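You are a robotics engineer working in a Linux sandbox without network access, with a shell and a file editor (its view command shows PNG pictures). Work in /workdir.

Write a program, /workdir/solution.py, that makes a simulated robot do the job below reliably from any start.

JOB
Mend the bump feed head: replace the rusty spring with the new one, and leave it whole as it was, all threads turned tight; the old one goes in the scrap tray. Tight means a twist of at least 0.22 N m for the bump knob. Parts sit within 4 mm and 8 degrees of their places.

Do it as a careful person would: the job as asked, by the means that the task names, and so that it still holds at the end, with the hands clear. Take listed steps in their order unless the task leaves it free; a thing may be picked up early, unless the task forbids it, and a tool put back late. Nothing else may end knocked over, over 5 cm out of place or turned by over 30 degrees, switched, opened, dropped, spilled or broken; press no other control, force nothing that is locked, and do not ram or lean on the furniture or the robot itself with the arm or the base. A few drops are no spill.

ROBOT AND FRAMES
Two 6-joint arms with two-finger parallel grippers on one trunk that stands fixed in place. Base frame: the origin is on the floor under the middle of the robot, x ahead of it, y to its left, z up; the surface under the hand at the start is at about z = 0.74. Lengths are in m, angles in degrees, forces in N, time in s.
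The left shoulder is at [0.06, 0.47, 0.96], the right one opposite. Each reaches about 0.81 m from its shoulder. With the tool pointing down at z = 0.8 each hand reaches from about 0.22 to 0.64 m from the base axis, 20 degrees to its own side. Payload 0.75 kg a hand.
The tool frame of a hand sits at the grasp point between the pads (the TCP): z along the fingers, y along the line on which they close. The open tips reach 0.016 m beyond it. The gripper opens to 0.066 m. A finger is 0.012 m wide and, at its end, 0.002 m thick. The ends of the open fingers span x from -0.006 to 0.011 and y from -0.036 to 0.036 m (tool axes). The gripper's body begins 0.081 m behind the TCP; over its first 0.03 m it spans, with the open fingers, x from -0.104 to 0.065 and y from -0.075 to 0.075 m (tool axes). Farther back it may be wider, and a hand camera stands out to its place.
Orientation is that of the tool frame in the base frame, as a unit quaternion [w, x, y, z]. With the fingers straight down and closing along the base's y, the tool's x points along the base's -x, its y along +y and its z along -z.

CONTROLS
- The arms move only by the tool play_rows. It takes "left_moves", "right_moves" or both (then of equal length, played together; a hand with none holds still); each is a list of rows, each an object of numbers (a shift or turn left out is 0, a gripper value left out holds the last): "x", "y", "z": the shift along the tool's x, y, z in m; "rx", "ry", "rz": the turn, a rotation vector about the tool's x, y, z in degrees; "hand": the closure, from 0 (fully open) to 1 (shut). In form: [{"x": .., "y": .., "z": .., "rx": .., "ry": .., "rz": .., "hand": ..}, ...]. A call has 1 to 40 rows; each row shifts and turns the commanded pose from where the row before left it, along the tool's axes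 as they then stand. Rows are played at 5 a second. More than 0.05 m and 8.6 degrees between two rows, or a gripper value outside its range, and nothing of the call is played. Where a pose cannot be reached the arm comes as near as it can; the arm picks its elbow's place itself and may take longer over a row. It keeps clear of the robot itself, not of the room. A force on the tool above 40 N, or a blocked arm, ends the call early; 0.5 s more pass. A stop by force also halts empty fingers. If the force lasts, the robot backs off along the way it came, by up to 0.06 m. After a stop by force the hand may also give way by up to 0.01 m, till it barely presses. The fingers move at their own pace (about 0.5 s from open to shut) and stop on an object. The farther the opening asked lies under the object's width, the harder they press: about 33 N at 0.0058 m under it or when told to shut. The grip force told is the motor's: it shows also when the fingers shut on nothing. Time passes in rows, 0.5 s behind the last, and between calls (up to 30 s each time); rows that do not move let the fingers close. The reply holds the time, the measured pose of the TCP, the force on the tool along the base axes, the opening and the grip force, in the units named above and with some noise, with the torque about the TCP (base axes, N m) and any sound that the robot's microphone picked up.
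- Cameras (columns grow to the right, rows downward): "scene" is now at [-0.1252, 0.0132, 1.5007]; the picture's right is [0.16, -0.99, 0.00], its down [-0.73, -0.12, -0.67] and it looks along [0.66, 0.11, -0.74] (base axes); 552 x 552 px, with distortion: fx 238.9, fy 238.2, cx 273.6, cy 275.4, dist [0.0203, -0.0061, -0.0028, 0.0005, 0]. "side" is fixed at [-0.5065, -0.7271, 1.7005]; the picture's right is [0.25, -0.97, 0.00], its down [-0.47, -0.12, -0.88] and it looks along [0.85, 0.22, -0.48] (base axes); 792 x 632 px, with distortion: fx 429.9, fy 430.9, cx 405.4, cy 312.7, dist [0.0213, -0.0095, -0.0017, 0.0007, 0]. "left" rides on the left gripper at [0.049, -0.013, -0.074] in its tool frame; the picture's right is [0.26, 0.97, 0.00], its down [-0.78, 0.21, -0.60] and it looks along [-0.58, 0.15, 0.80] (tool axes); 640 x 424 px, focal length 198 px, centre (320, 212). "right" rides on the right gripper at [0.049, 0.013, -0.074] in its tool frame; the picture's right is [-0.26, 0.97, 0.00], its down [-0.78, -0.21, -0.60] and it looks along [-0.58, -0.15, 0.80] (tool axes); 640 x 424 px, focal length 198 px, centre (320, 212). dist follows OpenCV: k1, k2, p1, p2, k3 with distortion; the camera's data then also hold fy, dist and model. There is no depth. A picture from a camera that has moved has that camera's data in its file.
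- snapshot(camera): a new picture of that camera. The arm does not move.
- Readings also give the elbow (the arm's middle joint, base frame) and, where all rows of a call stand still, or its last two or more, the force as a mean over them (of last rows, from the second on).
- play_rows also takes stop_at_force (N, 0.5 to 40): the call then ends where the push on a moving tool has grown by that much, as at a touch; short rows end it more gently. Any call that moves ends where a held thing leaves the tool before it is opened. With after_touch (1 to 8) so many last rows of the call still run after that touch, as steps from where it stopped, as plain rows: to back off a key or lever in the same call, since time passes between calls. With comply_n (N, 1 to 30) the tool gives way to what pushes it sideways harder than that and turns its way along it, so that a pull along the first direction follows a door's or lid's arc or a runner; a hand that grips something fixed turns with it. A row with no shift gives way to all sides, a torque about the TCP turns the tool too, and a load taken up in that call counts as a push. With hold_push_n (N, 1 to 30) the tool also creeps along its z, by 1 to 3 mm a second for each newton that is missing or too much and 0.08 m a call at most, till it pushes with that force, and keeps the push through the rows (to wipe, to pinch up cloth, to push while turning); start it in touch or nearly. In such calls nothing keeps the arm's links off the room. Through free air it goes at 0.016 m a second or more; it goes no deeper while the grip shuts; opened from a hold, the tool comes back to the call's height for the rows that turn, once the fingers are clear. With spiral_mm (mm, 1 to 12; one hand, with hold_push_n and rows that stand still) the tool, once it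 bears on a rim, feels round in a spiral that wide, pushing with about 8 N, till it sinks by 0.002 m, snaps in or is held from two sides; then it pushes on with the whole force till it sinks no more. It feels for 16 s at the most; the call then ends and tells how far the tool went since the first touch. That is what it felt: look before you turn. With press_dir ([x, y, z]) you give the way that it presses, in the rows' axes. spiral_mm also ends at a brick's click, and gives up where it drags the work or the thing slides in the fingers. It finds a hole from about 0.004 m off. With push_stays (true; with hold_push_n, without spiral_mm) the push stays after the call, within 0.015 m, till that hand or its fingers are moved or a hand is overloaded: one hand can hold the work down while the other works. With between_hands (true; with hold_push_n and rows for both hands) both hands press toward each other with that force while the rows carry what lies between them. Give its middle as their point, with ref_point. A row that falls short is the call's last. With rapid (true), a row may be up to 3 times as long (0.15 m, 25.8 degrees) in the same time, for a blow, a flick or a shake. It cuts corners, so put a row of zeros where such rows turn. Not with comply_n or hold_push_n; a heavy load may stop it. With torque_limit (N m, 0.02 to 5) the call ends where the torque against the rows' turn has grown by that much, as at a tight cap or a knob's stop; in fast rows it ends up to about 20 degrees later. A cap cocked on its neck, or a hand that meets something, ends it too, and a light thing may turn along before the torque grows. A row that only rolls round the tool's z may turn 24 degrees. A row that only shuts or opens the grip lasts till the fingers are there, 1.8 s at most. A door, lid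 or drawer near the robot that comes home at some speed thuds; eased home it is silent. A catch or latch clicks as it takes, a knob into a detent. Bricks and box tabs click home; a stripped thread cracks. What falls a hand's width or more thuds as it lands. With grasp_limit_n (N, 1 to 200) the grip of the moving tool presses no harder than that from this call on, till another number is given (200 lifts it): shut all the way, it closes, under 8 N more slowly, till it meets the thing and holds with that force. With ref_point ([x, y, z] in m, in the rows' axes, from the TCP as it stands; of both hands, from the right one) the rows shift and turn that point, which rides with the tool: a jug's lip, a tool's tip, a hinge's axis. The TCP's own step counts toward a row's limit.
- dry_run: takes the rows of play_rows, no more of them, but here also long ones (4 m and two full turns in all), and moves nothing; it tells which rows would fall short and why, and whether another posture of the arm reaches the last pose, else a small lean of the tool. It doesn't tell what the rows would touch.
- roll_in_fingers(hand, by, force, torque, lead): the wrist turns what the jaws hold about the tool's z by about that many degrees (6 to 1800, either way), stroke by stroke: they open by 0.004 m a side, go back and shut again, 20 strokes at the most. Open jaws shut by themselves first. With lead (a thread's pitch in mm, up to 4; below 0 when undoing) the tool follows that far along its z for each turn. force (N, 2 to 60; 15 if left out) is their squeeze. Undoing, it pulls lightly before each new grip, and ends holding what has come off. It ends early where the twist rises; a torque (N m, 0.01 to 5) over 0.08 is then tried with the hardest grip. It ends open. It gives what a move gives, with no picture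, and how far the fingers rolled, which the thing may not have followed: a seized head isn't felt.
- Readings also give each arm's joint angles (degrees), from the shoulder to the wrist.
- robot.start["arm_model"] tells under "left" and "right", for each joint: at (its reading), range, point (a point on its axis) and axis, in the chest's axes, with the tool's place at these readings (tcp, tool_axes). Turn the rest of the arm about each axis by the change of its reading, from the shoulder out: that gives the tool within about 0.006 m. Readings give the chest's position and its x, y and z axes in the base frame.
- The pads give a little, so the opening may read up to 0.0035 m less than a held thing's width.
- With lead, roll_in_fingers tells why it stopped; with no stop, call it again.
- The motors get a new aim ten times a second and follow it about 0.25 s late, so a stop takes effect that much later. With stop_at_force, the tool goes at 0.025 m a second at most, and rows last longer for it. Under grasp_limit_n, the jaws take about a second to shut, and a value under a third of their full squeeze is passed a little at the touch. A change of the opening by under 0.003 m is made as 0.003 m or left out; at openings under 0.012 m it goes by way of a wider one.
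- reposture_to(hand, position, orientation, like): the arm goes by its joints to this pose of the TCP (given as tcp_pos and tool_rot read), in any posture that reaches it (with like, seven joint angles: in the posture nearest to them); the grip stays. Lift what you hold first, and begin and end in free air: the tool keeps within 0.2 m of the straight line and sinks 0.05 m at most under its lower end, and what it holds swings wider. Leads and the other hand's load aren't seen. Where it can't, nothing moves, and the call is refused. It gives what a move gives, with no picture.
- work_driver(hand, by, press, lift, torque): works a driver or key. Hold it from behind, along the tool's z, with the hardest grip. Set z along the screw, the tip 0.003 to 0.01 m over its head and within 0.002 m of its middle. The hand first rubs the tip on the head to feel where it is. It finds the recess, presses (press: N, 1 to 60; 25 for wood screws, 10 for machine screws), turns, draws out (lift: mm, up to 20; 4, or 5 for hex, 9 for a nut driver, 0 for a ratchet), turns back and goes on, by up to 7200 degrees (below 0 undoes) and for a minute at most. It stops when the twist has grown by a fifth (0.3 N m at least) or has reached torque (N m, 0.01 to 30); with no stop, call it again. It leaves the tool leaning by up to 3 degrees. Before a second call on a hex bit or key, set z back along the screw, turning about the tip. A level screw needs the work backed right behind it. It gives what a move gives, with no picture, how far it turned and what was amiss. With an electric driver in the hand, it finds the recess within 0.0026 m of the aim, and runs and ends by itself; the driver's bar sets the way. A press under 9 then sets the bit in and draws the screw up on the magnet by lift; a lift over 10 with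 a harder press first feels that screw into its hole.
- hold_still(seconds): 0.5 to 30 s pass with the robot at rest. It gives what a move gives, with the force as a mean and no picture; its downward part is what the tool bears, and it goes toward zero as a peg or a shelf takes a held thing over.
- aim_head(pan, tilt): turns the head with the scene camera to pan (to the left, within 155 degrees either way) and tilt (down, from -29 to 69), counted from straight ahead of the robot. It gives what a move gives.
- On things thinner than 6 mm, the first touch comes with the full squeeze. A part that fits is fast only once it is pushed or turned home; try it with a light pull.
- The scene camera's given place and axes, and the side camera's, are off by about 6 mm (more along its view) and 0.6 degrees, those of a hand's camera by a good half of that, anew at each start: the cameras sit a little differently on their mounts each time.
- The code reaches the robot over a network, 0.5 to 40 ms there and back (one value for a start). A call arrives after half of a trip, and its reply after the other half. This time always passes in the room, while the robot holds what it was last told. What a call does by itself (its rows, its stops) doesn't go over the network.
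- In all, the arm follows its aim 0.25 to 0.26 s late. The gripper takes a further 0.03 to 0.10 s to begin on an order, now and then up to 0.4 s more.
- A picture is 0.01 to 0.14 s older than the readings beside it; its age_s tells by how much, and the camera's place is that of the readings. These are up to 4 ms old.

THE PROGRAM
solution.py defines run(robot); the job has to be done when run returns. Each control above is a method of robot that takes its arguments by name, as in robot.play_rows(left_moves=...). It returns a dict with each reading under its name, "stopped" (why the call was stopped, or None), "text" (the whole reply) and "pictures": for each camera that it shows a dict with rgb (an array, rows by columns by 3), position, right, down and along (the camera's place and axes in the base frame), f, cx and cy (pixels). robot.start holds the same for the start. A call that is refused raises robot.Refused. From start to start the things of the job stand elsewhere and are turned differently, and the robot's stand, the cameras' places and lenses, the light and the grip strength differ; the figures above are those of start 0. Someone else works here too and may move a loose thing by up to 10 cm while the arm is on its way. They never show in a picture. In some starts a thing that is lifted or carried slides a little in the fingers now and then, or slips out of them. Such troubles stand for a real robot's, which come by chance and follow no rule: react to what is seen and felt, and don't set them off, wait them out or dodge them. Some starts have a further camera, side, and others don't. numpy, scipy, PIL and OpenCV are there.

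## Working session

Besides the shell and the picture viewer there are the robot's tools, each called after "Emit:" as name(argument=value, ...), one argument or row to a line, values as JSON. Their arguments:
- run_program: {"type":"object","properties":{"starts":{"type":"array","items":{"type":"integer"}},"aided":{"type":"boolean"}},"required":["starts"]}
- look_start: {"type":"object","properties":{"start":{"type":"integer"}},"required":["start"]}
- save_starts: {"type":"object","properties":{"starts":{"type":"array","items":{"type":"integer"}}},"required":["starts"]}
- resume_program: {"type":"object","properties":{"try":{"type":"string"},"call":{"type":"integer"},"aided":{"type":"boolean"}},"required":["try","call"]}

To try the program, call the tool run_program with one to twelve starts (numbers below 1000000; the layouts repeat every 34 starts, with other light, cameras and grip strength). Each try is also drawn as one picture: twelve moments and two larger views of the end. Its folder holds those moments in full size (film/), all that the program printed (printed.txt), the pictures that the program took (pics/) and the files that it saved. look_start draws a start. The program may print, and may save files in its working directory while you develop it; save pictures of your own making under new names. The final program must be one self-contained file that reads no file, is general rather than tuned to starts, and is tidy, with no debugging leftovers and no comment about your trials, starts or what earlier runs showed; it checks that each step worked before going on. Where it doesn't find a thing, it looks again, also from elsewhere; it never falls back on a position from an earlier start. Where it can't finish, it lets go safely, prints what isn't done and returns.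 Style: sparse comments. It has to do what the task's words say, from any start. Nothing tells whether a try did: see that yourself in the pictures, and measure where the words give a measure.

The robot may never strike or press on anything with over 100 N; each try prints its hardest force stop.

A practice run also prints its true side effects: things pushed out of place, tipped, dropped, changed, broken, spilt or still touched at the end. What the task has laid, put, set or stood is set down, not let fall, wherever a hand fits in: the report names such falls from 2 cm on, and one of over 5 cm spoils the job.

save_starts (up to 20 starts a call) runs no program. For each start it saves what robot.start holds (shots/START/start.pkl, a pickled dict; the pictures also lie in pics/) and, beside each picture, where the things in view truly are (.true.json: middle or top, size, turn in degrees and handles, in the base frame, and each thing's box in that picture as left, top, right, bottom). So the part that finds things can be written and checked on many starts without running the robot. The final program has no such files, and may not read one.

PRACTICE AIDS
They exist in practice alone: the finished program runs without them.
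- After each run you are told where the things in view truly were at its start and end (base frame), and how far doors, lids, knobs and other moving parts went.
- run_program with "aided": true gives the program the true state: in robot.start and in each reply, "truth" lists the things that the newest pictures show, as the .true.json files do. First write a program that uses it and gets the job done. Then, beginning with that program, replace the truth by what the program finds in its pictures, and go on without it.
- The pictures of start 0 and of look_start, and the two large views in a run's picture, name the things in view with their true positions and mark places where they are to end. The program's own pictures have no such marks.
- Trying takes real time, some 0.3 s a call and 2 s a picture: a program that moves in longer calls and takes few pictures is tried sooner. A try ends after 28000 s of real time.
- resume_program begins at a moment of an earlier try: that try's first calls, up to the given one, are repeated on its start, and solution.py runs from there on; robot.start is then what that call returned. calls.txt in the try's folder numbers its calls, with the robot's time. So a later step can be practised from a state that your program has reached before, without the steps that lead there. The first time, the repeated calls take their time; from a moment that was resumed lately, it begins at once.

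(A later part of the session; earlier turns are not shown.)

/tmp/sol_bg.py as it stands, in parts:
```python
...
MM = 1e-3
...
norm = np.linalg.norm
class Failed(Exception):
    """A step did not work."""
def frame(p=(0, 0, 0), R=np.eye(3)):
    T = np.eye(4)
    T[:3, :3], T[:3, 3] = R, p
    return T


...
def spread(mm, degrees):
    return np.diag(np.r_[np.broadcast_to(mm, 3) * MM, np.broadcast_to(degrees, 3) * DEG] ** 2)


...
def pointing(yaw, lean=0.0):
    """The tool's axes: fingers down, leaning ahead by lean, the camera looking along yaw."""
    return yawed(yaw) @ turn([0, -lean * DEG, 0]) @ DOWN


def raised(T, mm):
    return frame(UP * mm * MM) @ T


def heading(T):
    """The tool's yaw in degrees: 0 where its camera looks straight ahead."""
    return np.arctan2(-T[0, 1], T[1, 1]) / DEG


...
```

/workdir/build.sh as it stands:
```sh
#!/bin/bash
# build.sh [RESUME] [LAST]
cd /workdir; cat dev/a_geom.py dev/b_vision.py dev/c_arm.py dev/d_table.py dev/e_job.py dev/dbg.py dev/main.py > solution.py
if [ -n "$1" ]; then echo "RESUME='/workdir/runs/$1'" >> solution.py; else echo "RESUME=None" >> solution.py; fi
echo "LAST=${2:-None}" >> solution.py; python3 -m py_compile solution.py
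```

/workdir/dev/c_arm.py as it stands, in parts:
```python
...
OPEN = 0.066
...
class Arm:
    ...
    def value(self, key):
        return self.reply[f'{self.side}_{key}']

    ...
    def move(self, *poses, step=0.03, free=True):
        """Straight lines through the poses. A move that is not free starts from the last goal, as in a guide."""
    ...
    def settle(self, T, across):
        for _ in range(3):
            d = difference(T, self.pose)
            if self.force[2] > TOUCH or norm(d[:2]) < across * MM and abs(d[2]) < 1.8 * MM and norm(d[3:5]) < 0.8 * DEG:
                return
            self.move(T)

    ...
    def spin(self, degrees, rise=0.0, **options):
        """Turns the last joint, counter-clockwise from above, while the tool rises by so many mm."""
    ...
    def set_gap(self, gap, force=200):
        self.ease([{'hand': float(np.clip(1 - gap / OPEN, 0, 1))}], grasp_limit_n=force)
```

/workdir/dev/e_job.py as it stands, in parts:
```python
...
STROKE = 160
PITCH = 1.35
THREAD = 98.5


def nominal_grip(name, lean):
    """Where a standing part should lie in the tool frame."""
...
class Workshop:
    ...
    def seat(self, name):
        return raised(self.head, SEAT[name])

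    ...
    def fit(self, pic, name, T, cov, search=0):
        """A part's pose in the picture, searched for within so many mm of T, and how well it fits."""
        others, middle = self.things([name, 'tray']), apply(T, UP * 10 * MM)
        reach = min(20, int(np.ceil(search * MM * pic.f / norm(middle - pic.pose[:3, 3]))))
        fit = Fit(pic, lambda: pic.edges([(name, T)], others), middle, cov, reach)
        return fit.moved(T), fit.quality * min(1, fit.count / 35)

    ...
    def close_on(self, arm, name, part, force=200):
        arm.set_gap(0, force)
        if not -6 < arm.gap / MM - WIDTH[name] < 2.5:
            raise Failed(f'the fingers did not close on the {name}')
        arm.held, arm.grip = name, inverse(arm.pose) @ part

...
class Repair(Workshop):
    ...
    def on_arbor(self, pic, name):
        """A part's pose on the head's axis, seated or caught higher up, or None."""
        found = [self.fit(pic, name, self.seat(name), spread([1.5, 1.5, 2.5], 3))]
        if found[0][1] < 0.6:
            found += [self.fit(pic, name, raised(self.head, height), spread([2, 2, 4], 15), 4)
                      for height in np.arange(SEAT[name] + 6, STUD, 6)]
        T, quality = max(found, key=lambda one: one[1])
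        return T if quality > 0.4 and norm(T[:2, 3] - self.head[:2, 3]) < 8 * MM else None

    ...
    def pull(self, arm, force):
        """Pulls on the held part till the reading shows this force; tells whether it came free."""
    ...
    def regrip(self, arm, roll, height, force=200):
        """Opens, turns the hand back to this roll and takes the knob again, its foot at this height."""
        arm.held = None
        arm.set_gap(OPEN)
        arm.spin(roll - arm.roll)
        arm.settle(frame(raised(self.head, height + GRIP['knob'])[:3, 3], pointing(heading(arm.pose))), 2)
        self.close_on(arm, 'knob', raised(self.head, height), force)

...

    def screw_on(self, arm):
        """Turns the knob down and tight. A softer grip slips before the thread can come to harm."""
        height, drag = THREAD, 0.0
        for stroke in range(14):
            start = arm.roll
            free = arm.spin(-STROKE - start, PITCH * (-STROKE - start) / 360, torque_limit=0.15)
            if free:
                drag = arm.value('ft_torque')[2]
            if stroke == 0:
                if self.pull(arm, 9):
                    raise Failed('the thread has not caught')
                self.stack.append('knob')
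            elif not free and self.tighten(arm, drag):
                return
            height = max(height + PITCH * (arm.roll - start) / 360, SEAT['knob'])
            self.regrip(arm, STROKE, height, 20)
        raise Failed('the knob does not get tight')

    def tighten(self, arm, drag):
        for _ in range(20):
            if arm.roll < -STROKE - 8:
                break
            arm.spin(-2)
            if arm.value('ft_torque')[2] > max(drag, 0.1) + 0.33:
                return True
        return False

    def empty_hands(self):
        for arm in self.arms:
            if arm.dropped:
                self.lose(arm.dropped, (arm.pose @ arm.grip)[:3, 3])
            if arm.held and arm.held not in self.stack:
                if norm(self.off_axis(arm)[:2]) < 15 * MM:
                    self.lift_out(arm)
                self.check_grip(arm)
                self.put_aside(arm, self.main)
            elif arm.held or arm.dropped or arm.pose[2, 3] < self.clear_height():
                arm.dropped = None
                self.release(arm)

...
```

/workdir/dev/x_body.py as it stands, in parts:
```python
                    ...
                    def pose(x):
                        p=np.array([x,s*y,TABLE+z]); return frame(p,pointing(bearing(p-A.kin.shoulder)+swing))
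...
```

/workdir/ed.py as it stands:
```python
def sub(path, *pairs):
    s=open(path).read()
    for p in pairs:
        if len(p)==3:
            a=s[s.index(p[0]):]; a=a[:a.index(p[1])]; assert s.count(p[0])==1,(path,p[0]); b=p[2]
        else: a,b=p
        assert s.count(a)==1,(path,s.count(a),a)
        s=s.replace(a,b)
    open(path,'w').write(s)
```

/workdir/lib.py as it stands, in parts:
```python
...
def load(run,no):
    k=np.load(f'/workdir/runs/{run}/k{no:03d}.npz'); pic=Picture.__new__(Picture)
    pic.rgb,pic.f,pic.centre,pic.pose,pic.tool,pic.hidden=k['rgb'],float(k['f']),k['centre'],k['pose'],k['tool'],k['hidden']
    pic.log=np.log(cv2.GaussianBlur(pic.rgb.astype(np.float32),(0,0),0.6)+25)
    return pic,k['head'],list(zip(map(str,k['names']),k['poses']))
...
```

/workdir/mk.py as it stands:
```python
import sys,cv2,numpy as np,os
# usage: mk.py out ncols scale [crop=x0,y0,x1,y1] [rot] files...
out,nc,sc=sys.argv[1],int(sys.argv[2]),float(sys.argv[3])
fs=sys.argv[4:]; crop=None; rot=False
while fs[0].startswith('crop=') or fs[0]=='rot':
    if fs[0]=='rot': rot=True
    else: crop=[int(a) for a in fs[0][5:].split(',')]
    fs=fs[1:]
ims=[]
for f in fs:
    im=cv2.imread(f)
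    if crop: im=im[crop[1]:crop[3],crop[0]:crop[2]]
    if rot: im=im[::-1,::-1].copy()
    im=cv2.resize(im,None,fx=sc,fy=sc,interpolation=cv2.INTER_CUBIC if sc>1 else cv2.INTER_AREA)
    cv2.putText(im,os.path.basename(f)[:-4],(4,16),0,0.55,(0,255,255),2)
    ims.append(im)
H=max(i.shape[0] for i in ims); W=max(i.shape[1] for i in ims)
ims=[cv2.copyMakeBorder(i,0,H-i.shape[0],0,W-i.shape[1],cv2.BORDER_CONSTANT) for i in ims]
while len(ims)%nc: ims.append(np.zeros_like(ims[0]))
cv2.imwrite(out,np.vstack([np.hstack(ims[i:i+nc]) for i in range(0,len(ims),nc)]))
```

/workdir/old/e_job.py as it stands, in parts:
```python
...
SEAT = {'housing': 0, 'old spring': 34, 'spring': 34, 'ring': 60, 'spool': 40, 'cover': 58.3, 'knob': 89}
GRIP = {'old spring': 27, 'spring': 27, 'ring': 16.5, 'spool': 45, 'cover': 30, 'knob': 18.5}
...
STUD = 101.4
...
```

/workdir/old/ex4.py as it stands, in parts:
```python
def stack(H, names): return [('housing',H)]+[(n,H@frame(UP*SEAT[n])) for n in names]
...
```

```bash
cd /workdir
awk '$1>=186 && $1<=213' runs/020_start42/log.txt | cut -c1-150 | grep -v CAND; python3 mk.py v/a.png 2 1 crop=400,200,1000,700 runs/020_start42/o212.jpg runs/020_start42/o214.jpg
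```

```text
 186   263       TRUTH new spring [0.329, -0.019, 0.753] yaw -74.0 tilt 0 [0.74, 0.766]
 186   263    l close_on.set_gap 2 p [-91.3 -54.8  28.1] e [ 0.2 -0.5  0. ] F [ 2 -2  0] Tz 0.01 gap 23.1   
 187   267       TRUTH new spring [0.42, 0.029, 0.873] yaw -18.0 tilt 1 [0.86, 0.886]
 187   267    l travel.go 15 p [  1.   -3.  147.7] e [ 0.4 -2.2  1.3] F [-2  0  1] Tz -0.13 gap 23.1 foot 119.1  
 188   267  LOOK l True 0.72 368 [-0.2  0.3 -0.1  0.1  0.1  0. ]
 188   267  FIT spring 0.67 46 from [  0.2  -1.3 119. ] to [  0.5  -1.6 118.9] tilt 0.6
 188   267  FIT spring 0.69 46 from [  0.2  -1.3 119. ] to [  0.4  -1.5 118.8] tilt 1.0
 189   268       TRUTH new spring [0.419, 0.03, 0.866] yaw -18.0 tilt 0 [0.853, 0.879]
 189   268    l put_on.thread_on 2 p [  0.2  -1.4 140.8] e [-0.7 -0.1 -5.3] F [ 10 -14  -1] Tz -0.03 gap 23.1 foot 112.1  
 190   269       TRUTH new spring [0.421, 0.031, 0.864] yaw -18.0 tilt 1 [0.851, 0.878]
 190   269    l bears.step 2 p [  1.5  -1.  139.1] e [ 0.1  0.3 -2. ] F [ 13 -14  -2] Tz -0.08 gap 23.1 foot 110.4  
 191   270       TRUTH new spring [0.418, 0.032, 0.857] yaw -18.0 tilt 0 [0.844, 0.87]
 191   270    l bears.step 3 p [ -1.2  -0.2 131.9] e [-2.1  1.3 -4.2] F [-9 12 -1] Tz -0.05 gap 23.1 foot 103.2  
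 192   271       TRUTH new spring [0.422, 0.03, 0.854] yaw -18.0 tilt 1 [0.84, 0.867]
 192   271    l bears.step 2 p [  2.7  -1.8 128.4] e [ 0.3  0.5 -3.5] F [ 3 -4  3] Tz -0.01 gap 23.1 foot 99.7  
 193   271  LOOK l True 0.69 337 [ 0.1 -0.2 -0.2  0.   0.   0. ]
 193   271  FIT spring 0.73 44 from [ 3.1 -0.8 99.7] to [ 3.4 -0.7 99.5] tilt 0.5
 193   271  FIT spring 0.73 44 from [ 3.1 -0.8 99.7] to [ 3.4 -0.6 99.5] tilt 0.5
 194   272       TRUTH new spring [0.421, 0.032, 0.848] yaw -18.0 tilt 1 [0.835, 0.862]
 194   272    l bears.step 2 p [  1.2  -0.3 123. ] e [ 0.2  1.8 -3.9] F [ 3 -4  2] Tz -0.1 gap 23.1 foot 94.1  
 195   273       TRUTH new spring [0.42, 0.031, 0.846] yaw -18.0 tilt 1 [0.833, 0.859]
 195   273    l bears.step 2 p [  0.9  -0.7 120.3] e [ 0.3  2.2 -2.5] F [-1  2  1] Tz -0.1 gap 23.1 foot 91.4  
 196   274       TRUTH new spring [0.419, 0.029, 0.843] yaw -18.0 tilt 1 [0.83, 0.857]
 196   274    l bears.step 1 p [ -0.5  -3.3 118. ] e [-1.   0.1 -2.2] F [ 1 -2  2] Tz -0.1 gap 23.1 foot 89.1  
 197   275       TRUTH new spring [0.42, 0.031, 0.841] yaw -18.0 tilt 1 [0.828, 0.854]
 197   275    l bears.step 1 p [  0.5  -1.3 115.7] e [-0.9  0.8 -2. ] F [-5  6  1] Tz -0.1 gap 23.1 foot 86.9  
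 198   275    l bears.step 1 p [  0.8  -1.4 114.3] e [-0.5  0.6 -0.9] F [-2  2  2] Tz -0.08 gap 23.1 foot 85.4  
 199   276       TRUTH new spring [0.421, 0.03, 0.839] yaw -18.0 tilt 1 [0.825, 0.852]
 199   276    l bears.step 1 p [  1.2  -1.7 112.9] e [-0.1  0.3  0.1] F [0 0 2] Tz -0.03 gap 23.1 foot 84.0  
 200   277       TRUTH new spring [0.42, 0.031, 0.835] yaw -18.0 tilt 1 [0.822, 0.848]
 200   277    l bears.step 1 p [  0.9  -1.4 109.5] e [-0.4  0.6 -0.8] F [-2  2  0] Tz -0.05 gap 23.1 foot 80.6  
 201   278       TRUTH new spring [0.421, 0.03, 0.827] yaw -18.0 tilt 1 [0.814, 0.841]
 201   278    l bears.step 3 p [  1.4  -2.  101.9] e [ 0.   0.  -0.4] F [ 1 -2  3] Tz 0.0 gap 23.1 foot 73.0  
 202   279       TRUTH new spring [0.421, 0.03, 0.82] yaw -18.0 tilt 1 [0.807, 0.833]
 202   279    l bears.step 3 p [ 1.8 -2.1 94.6] e [ 0.5 -0.1  0.4] F [ 0 -2  3] Tz -0.05 gap 23.1 foot 65.8  
 203   280       TRUTH new spring [0.421, 0.031, 0.813] yaw -18.0 tilt 1 [0.799, 0.826]
 203   280    l bears.step 3 p [ 1.2 -1.7 86.8] e [-0.1  0.3  0.6] F [0 0 3] Tz -0.04 gap 23.1 foot 57.9  
 204   281       TRUTH new spring [0.421, 0.031, 0.804] yaw -18.0 tilt 1 [0.79, 0.817]
 204   281    l bears.step 3 p [ 1.  -1.7 77.8] e [-0.3  0.3 -0.4] F [ 1 -2  3] Tz -0.02 gap 23.1 foot 48.9  
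 205   283       TRUTH new spring [0.421, 0.031, 0.797] yaw -18.0 tilt 1 [0.783, 0.81]
 205   283    l bears.step 3 p [ 1.4 -1.5 70.9] e [0.1 0.5 0.7] F [ 0 -1  3] Tz 0.01 gap 23.1 foot 42.0  
 206   284       TRUTH new spring [0.421, 0.031, 0.792] yaw -18.0 tilt 1 [0.778, 0.805]
 206   284    l bears.step 2 p [ 1.5 -1.4 65.7] e [0.2 0.6 0.5] F [-2  0  2] Tz 0.0 gap 23.1 foot 36.9  
 207   284       TRUTH new spring [0.421, 0.031, 0.789] yaw -18.0 tilt 1 [0.775, 0.802]
 207   284    l bears.step 2 p [ 1.9 -1.7 62.8] e [0.5 0.3 1.6] F [0 0 2] Tz -0.02 gap 23.1 foot 34.0  
 208   285       TRUTH new spring [0.421, 0.031, 0.787] yaw -18.0 tilt 1 [0.774, 0.8]
 208   285    l bears.step 2 p [ 1.8 -1.7 61.4] e [0.5 0.4 4.2] F [-1  0  7] Tz 0.04 gap 23.1 foot 32.5  
 209   286    l bears.step 2 p [ 2.6 -2.1 60.9] e [ 1.3 -0.1  7.7] F [ 2 -4 12] Tz -0.02 gap 23.1 foot 32.0  
 210   287    l release.set_gap 2 p [ 1.8 -1.5 58.1] e [-0.9  0.6 -2.8] F [ 2 -3 -2] Tz 0.0 gap 42.2   
 211   289    l put_on.release 6 p [  1.6  -0.2 100.9] e [-0.1  1.3 -2.2] F [ 2 -2 -4] Tz -0.03 gap 42.2   
 212   289  LOOK l True 0.73 371 [ 0.1 -0.3 -0.3 -0.   0.  -0. ]
 212   289  FIT spring 0.55 83 from [ 0.  0. 34.] to [ 2.2 -0.7 33.1] tilt 4.0
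 212   289  FIT spring 0.63 83 from [ 0.  0. 40.] to [ 0.4  0.5 38.6] tilt 1.8
 212   289  FIT spring 0.48 85 from [ 0.  0. 46.] to [-0.4  1.  43.6] tilt 1.6
 212   289  FIT spring 0.37 89 from [ 0.  0. 52.] to [-0.2  0.2 50.6] tilt 3.0
 212   289  FIT spring 0.33 94 from [ 0.  0. 58.] to [ 2.9 -0.9 61.7] tilt 2.6
 212   289  FIT spring 0.25 97 from [ 0.  0. 64.] to [ 1.4  3.4 63.1] tilt 2.7
 212   289  FIT spring 0.24 104 from [ 0.  0. 70.] to [ 0.4  4.1 67.3] tilt 2.5
 212   289  FIT spring 0.2 105 from [ 0.  0. 76.] to [ 4.   2.5 78.2] tilt 2.3
 212   289  FIT spring 0.2 103 from [ 0.  0. 82.] to [ 3.2  4.1 80.6] tilt 3.9
 212   289  FIT spring 0.13 105 from [ 0.  0. 88.] to [-2.4  1.1 84.5] tilt 2.2
 212   289  FIT spring 0.15 92 from [ 0.  0. 94.] to [ 2.   3.5 93.5] tilt 1.1
 212   289  FIT spring 0.14 93 from [  0.   0. 100.] to [  2.8   1.3 102.4] tilt 3.3
 212   289 # MISHAP the spring is not seated
 213   291    l release.set_gap 2 p [  2.2  -1.  100.8] e [ 0.6 -0.6  0. ] F [ 5 -6  0] Tz 0.03 gap 60.1   [ WARN:0@0.016] global loadsave.cpp:275 findDecoder imread_('runs/020_start42/o214.jpg'): can't open/read file: check file path/integrity
Traceback (most recent call last):
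  File "/workdir/mk.py", line 12, in <module>
    if crop: im=im[crop[1]:crop[3],crop[0]:crop[2]]
                ~~^^^^^^^^^^^^^^^^^^^^^^^^^^^^^^^^^
TypeError: 'NoneType' object is not subscriptable
```

View /workdir/v/a.png

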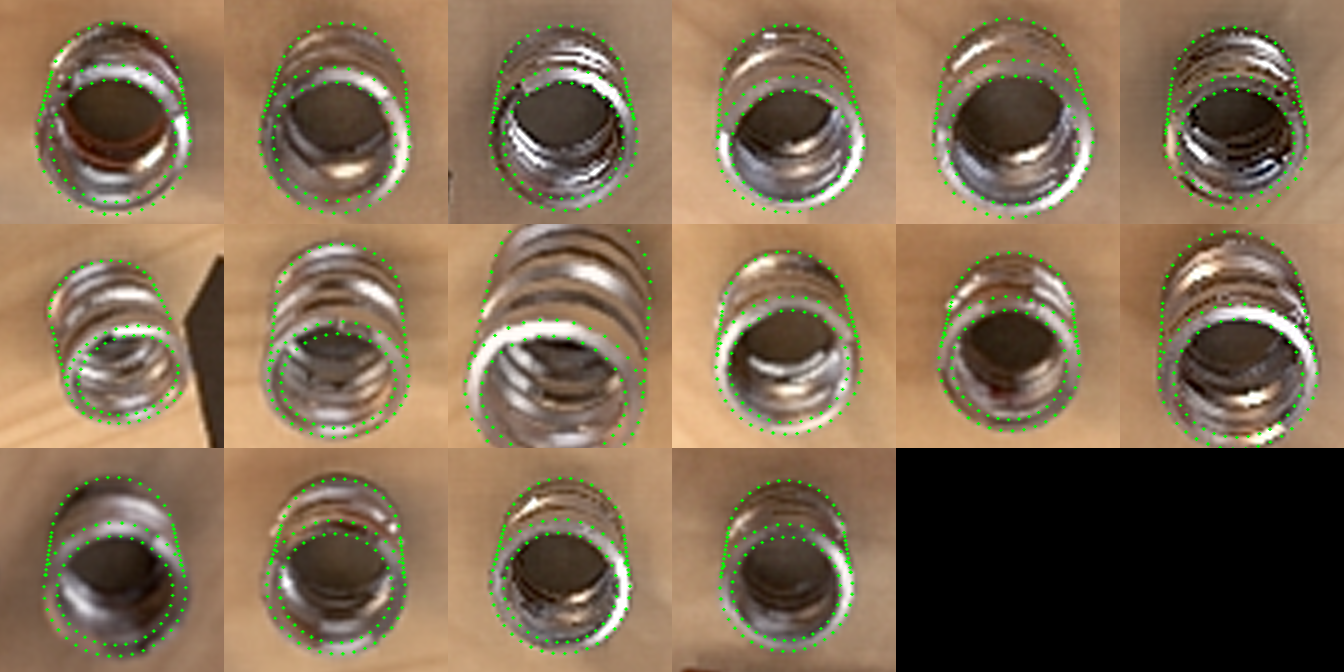

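```bash
cd /workdir && python3 - <<'EOF'
from ed import sub
sub('dev/e_job.py',
("        found = [self.fit(pic, name, self.seat(name), spread([1.5, 1.5, 2.5], 3))]\n","        return T if quality > 0.4 and norm",
"""        T, quality = self.fit(pic, name, self.seat(name), spread([1.5, 1.5, 2.5], 3))
        if quality < 0.6:
            caught = max((self.fit(pic, name, raised(self.head, height), spread([2, 2, 4], 15), 4)
                          for height in np.arange(SEAT[name] + 6, STUD, 6)), key=lambda one: one[1])
            if caught[1] > quality + 0.15 or quality < 0.4:
                T, quality = caught
"""),
("        arm.held = None\n        arm.set_gap(OPEN)\n","        self.close_on(arm, 'knob', raised","""        place, arm.held = raised(self.head, height + GRIP['knob'])[:3, 3], None
        arm.set_gap(OPEN)
        if norm(arm.pose[:2, 3] - place[:2]) > 5 * MM:
            arm.move(frame(place, pointing(heading(arm.pose))))
        arm.spin(roll - arm.roll)
        arm.settle(frame(place, pointing(heading(arm.pose))), 2)
"""),
("    def screw_on(self, arm):","    def empty_hands(",'''    def screw_on(self, arm):
        """Runs the knob down with a soft grip, which slips at its seat, and then turns it tight slowly."""
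        height = THREAD
        for stroke in range(16):
            start = arm.roll
            free = arm.spin(-STROKE - start, PITCH * (-STROKE - start) / 360, torque_limit=0.12)
            height = max(height + PITCH * (arm.roll - start) / 360, SEAT['knob'])
            if stroke == 0:
                if self.pull(arm, 9):
                    raise Failed('the thread has not caught')
                self.stack.append('knob')
            elif not free or height == SEAT['knob']:
                self.regrip(arm, 0, height)
                if self.tighten(arm):
                    return
            self.regrip(arm, STROKE, height, 10)
        raise Failed('the knob does not get tight')

    def tighten(self, arm):
        for _ in range(12):
            arm.spin(-1)
            if arm.value('ft_torque')[2] > TIGHT:
                return True
        return False

'''),
("THREAD = 98.5\n","THREAD = 98.5\n# The twist asked for in N m, the wrist's own friction, and a margin.\nTIGHT = 0.22 + 0.15 + 0.11\n"))
EOF
./build.sh; for d in 019_start12:spool 019_start20:'new spring' 020_start34:'new spring' 020_start36:ring 020_start37:'new spring'; do echo $d; grep "TRUTH.*${d#*:}" runs/${d%:*}/log.txt | grep "\[0.74," | cut -c1-90 | tail -6; done; cat dev/x_body.py
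```

```text
019_start12:spool
 108   162       TRUTH wound spool [0.308, 0.35, 0.765] yaw -67.0 tilt 0 [0.74, 0.79]
 193   272       TRUTH wound spool [0.295, 0.427, 0.765] yaw -68.0 tilt 0 [0.74, 0.789]
 195   274       TRUTH wound spool [0.294, 0.436, 0.765] yaw -68.0 tilt 0 [0.74, 0.789]
019_start20:new spring
   0     0       TRUTH new spring [0.478, 0.077, 0.753] yaw 172.0 tilt 0 [0.74, 0.766]
 153   227       TRUTH new spring [0.535, 0.086, 0.753] yaw 172.0 tilt 0 [0.74, 0.766]
 155   231       TRUTH new spring [0.555, 0.09, 0.753] yaw 173.0 tilt 0 [0.74, 0.766]
 167   248       TRUTH new spring [0.3, 0.055, 0.753] yaw 165.0 tilt 1 [0.74, 0.766]
 168   248       TRUTH new spring [0.301, 0.053, 0.753] yaw 165.0 tilt 0 [0.74, 0.766]
020_start34:new spring
   0     0       TRUTH new spring [0.308, 0.045, 0.753] yaw 14.0 tilt 0 [0.74, 0.766]
 156   226       TRUTH new spring [0.267, 0.087, 0.753] yaw 14.0 tilt 0 [0.74, 0.766]
 158   230       TRUTH new spring [0.249, 0.107, 0.753] yaw 14.0 tilt 0 [0.74, 0.766]
020_start36:ring
 153   221       TRUTH rusty spring [0.324, -0.012, 0.753] yaw -108.0 tilt 1 [0.74, 0.766]
 170   245       TRUTH new spring [0.273, -0.06, 0.753] yaw -57.0 tilt 0 [0.74, 0.766]
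 182   262       TRUTH new spring [0.271, -0.06, 0.753] yaw -56.0 tilt 0 [0.74, 0.766]
 209   291       TRUTH thrust ring [0.286, 0.273, 0.744] yaw -83.0 tilt 0 [0.74, 0.749]
 210   295       TRUTH thrust ring [0.257, 0.305, 0.744] yaw -83.0 tilt 0 [0.74, 0.749]
 375   517       TRUTH rusty spring [0.321, -0.015, 0.753] yaw -107.0 tilt 1 [0.74, 0.766]
020_start37:new spring
   0     0       TRUTH new spring [0.448, -0.006, 0.753] yaw 73.0 tilt 0 [0.74, 0.766]
 155   227       TRUTH new spring [0.401, -0.026, 0.753] yaw 73.0 tilt 0 [0.74, 0.766]
 156   227       TRUTH new spring [0.398, -0.027, 0.753] yaw 73.0 tilt 0 [0.74, 0.766]
 157   230       TRUTH new spring [0.369, -0.039, 0.753] yaw 72.0 tilt 0 [0.74, 0.766]
 183   265       TRUTH new spring [0.263, 0.029, 0.753] yaw 86.0 tilt 0 [0.74, 0.766]

def run(robot):
    out=[]; rng=np.random.default_rng(1)
    for side in ('left','right'):
        A=Arm(robot,side); s=1 if side=='left' else -1
        for y in (-0.1,0,0.1,0.2,0.3,0.4):
            for swing in (-90,0,90):
                for z in (0.03,0.16):
                    if side=='right' and (swing or z>.1): continue
                    def pose(x):
                        p=np.array([x,s*y,TABLE+z]); return frame(p,pointing(bearing(p-A.kin.shoulder)+swing))
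                    xs=np.arange(0.32,0.1,-0.01); P=[A.read]+[pose(x) for x in xs]; rows=[]
                    for a,b in zip(P,P[1:]):
                        D=inverse(a)@b; rows.append(dict(zip(('x','y','z','rx','ry','rz'),map(float,np.r_[D[:3,3],rotvec(D[:3,:3])/DEG]))))
                    r=robot.dry_run(**{side+'_moves':rows}); out.append((side,y,swing,z,r['text']))
    pickle.dump(out,open('body.pkl','wb'))
    # joint data
    data=[]
    for side in ('left','right'):
        A=Arm(robot,side); s=1 if side=='left' else -1
        O=Arm(robot,'right' if side=='left' else 'left') if side=='left' else B
        O.move(frame([0.28,0.85*O.kin.shoulder[1],TABLE+0.27],DOWN)); B=A
        if side=='right':
            A=O0
        O0=O
        for k in range(14):
            while True:
                p=np.array([rng.uniform(.27,.47),s*rng.uniform(-.08,.36),TABLE+rng.uniform(.16,.29)])
                T=frame(p,pointing(bearing(p-A.kin.shoulder)+rng.uniform(-40,40)))
                if A.posture(T) is not None: break
            for d in [np.zeros(3)]+[rng.normal(size=3)*rng.choice([1.5,4,10])*MM for _ in range(4)]+[None]:
                q0=A.q
                try:
                    if d is None: A.drive([A.goal+A.lag])
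                    else: T=frame(d)@T; A.move(T,step=.04)
                except Failed as e: print(e)
                data.append(dict(side=side,q0=q0,aim=A.aim,goal=A.goal,q=A.q,F=A.force,T=A.value('ft_torque'),J=A.kin.forward(A.q)[1],p=A.read,elbow=A.value('elbow'),kind='relax' if d is None else 'small' if d.any() else 'big',lag=A.lag.copy(),slack=A.slack.copy()))
    pickle.dump(data,open('joints.pkl','wb'))
```

```bash
cd /workdir && python3 - <<'EOF'
import pickle
for s in (0,):
    out=pickle.load(open(f'runs/018_start{s}/body.pkl','rb'))
    for o in out[:3]+out[12:15]: print(o[:4],o[4][:520].replace('\n',' | ')); print()
EOF
python3 - <<'EOF'
import pickle,numpy as np
s=pickle.load(open('/workdir/shots/0/start.pkl','rb'))
m=s['arm_model']['left']; print(m['range']); print(m['point']); print(m['axis'])
EOF
```

```text
('left', -0.1, -90, 0.03) left hand would fall short: row 1, 2, 3, 4, 5, 6, 7, 12, 13, 14, 15, 16, 17, 18, 19, 20, 21, 22 (row 1: joint 2 at its end (1 is at the shoulder); short by 0.037 m and 13.0 degrees; no clear posture reaches the last pose from here)

('left', -0.1, -90, 0.16) left hand would fall short: row 1, 2, 3, 4, 5, 6, 7, 8, 9, 10, 11, 12, 13, 14, 15, 16, 17, 18, 19, 20, 21, 22 (row 1: the arm would meet the other arm; short by 0.079 m and 39.0 degrees; another posture of the arm reaches the last pose)

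('left', -0.1, 0, 0.03) left hand would fall short: row 1, 2, 3, 4, 5, 6, 7, 10, 11, 12, 13, 14, 15, 16, 17, 18, 19, 20, 21, 22 (row 1: joint 2 at its end (1 is at the shoulder); short by 0.04 m and 6.0 degrees; no clear posture reaches the last pose from here)

('left', 0.1, -90, 0.03) left hand would fall short: row 11, 12, 13, 14, 15, 16, 17, 18, 19, 20, 21, 22 (row 11: the arm would meet the robot's body; short by 0.004 m and 0.0 degrees; no clear posture reaches the last pose from here)

('left', 0.1, -90, 0.16) every row is in reach

('left', 0.1, 0, 0.03) left hand would fall short: row 10, 11, 12, 13, 14, 15, 16, 17, 18, 19, 20, 21, 22 (row 10: the arm would meet the robot's body; short by 0.01 m and 1.0 degrees; no clear posture reaches the last pose from here)

[[-175.0, 175.0], [-104.0, 70.0], [0.0, 0.0], [2.0, 178.0], [-175.0, 175.0], [-105.0, 126.0], [-175.0, 175.0]]
[[0.06, 0.47, -0.0481], [0.06, 0.47, 0.0], [0.06, 0.47, 0.0], [0.1156, 0.4042, 0.2935], [0.2446, 0.2515, 0.297], [0.3091, 0.1751, 0.2987], [0.3076, 0.1768, 0.194]]
[[0.0, 0.0, -1.0], [0.764, 0.6453, 0.0], [0.0, 0.0, 0.0], [0.764, 0.6453, 0.0], [-0.6452, 0.7639, -0.0174], [0.764, 0.6453, -0.0002], [0.0139, -0.0162, 0.9998]]
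```

View /workdir/runs/020_start34/film.png

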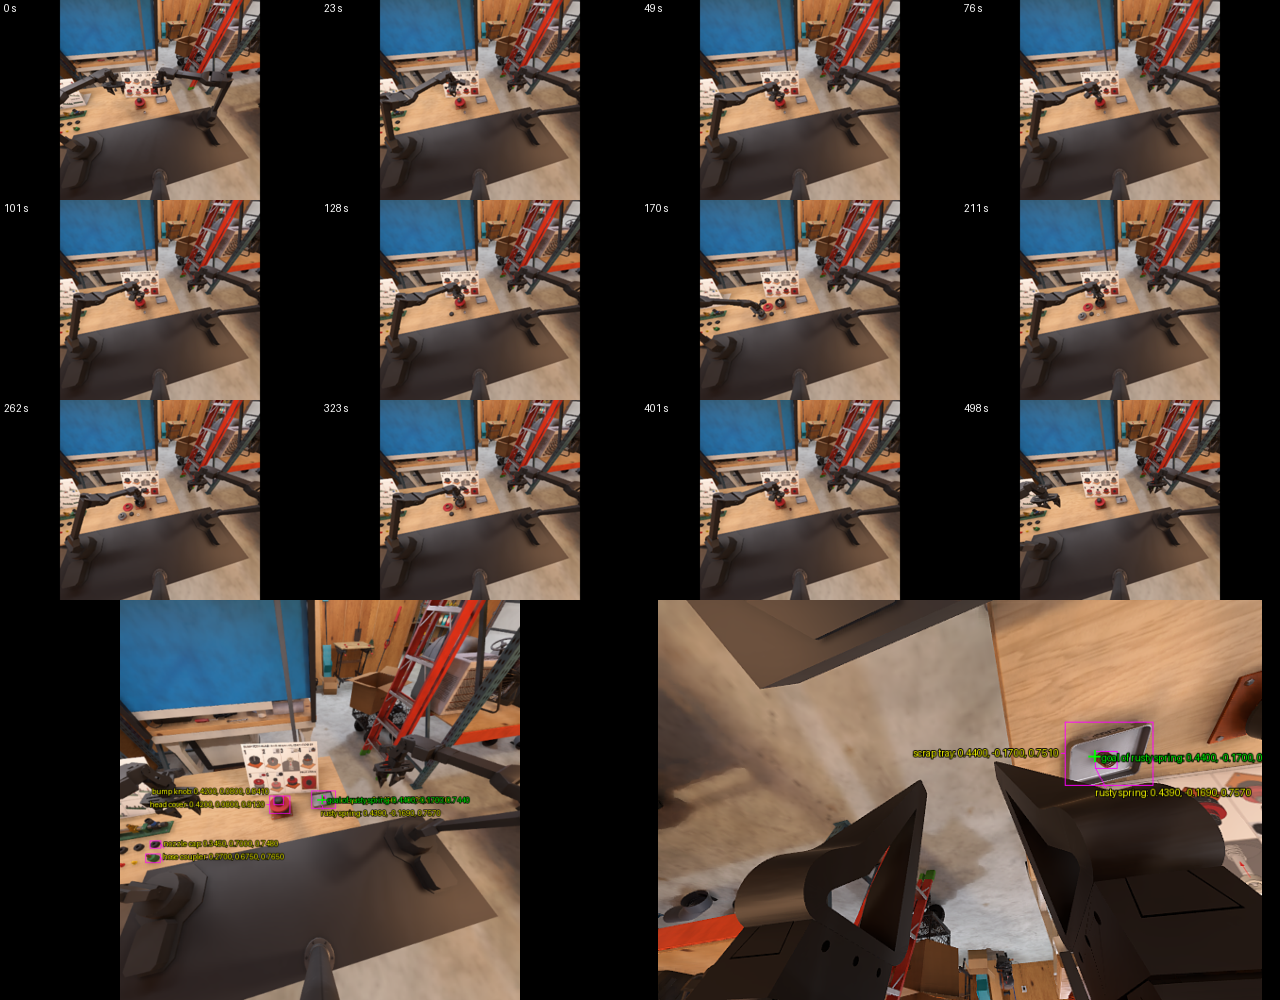

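```bash
cd /workdir && ls && wc -l dev/*.py
```

```text
G1.json
G2.json
__pycache__
bak
build.sh
dev
dig.py
ed.py
fing.pkl
geo.py
geo0.py
lib.py
mk.py
mock.py
mock_events.py
mont.py
old
ortho.py
pics
runs
shots
solution.py
start0
summ.py
t1.py
t2.py
t3.py
t4.py
v
vis0.py
zoom.py
   92 dev/a_geom.py
  214 dev/b_vision.py
  275 dev/c_arm.py
  179 dev/d_table.py
   86 dev/dbg.py
  636 dev/e_job.py
   23 dev/main.py
   38 dev/x_body.py
 1543 total
```

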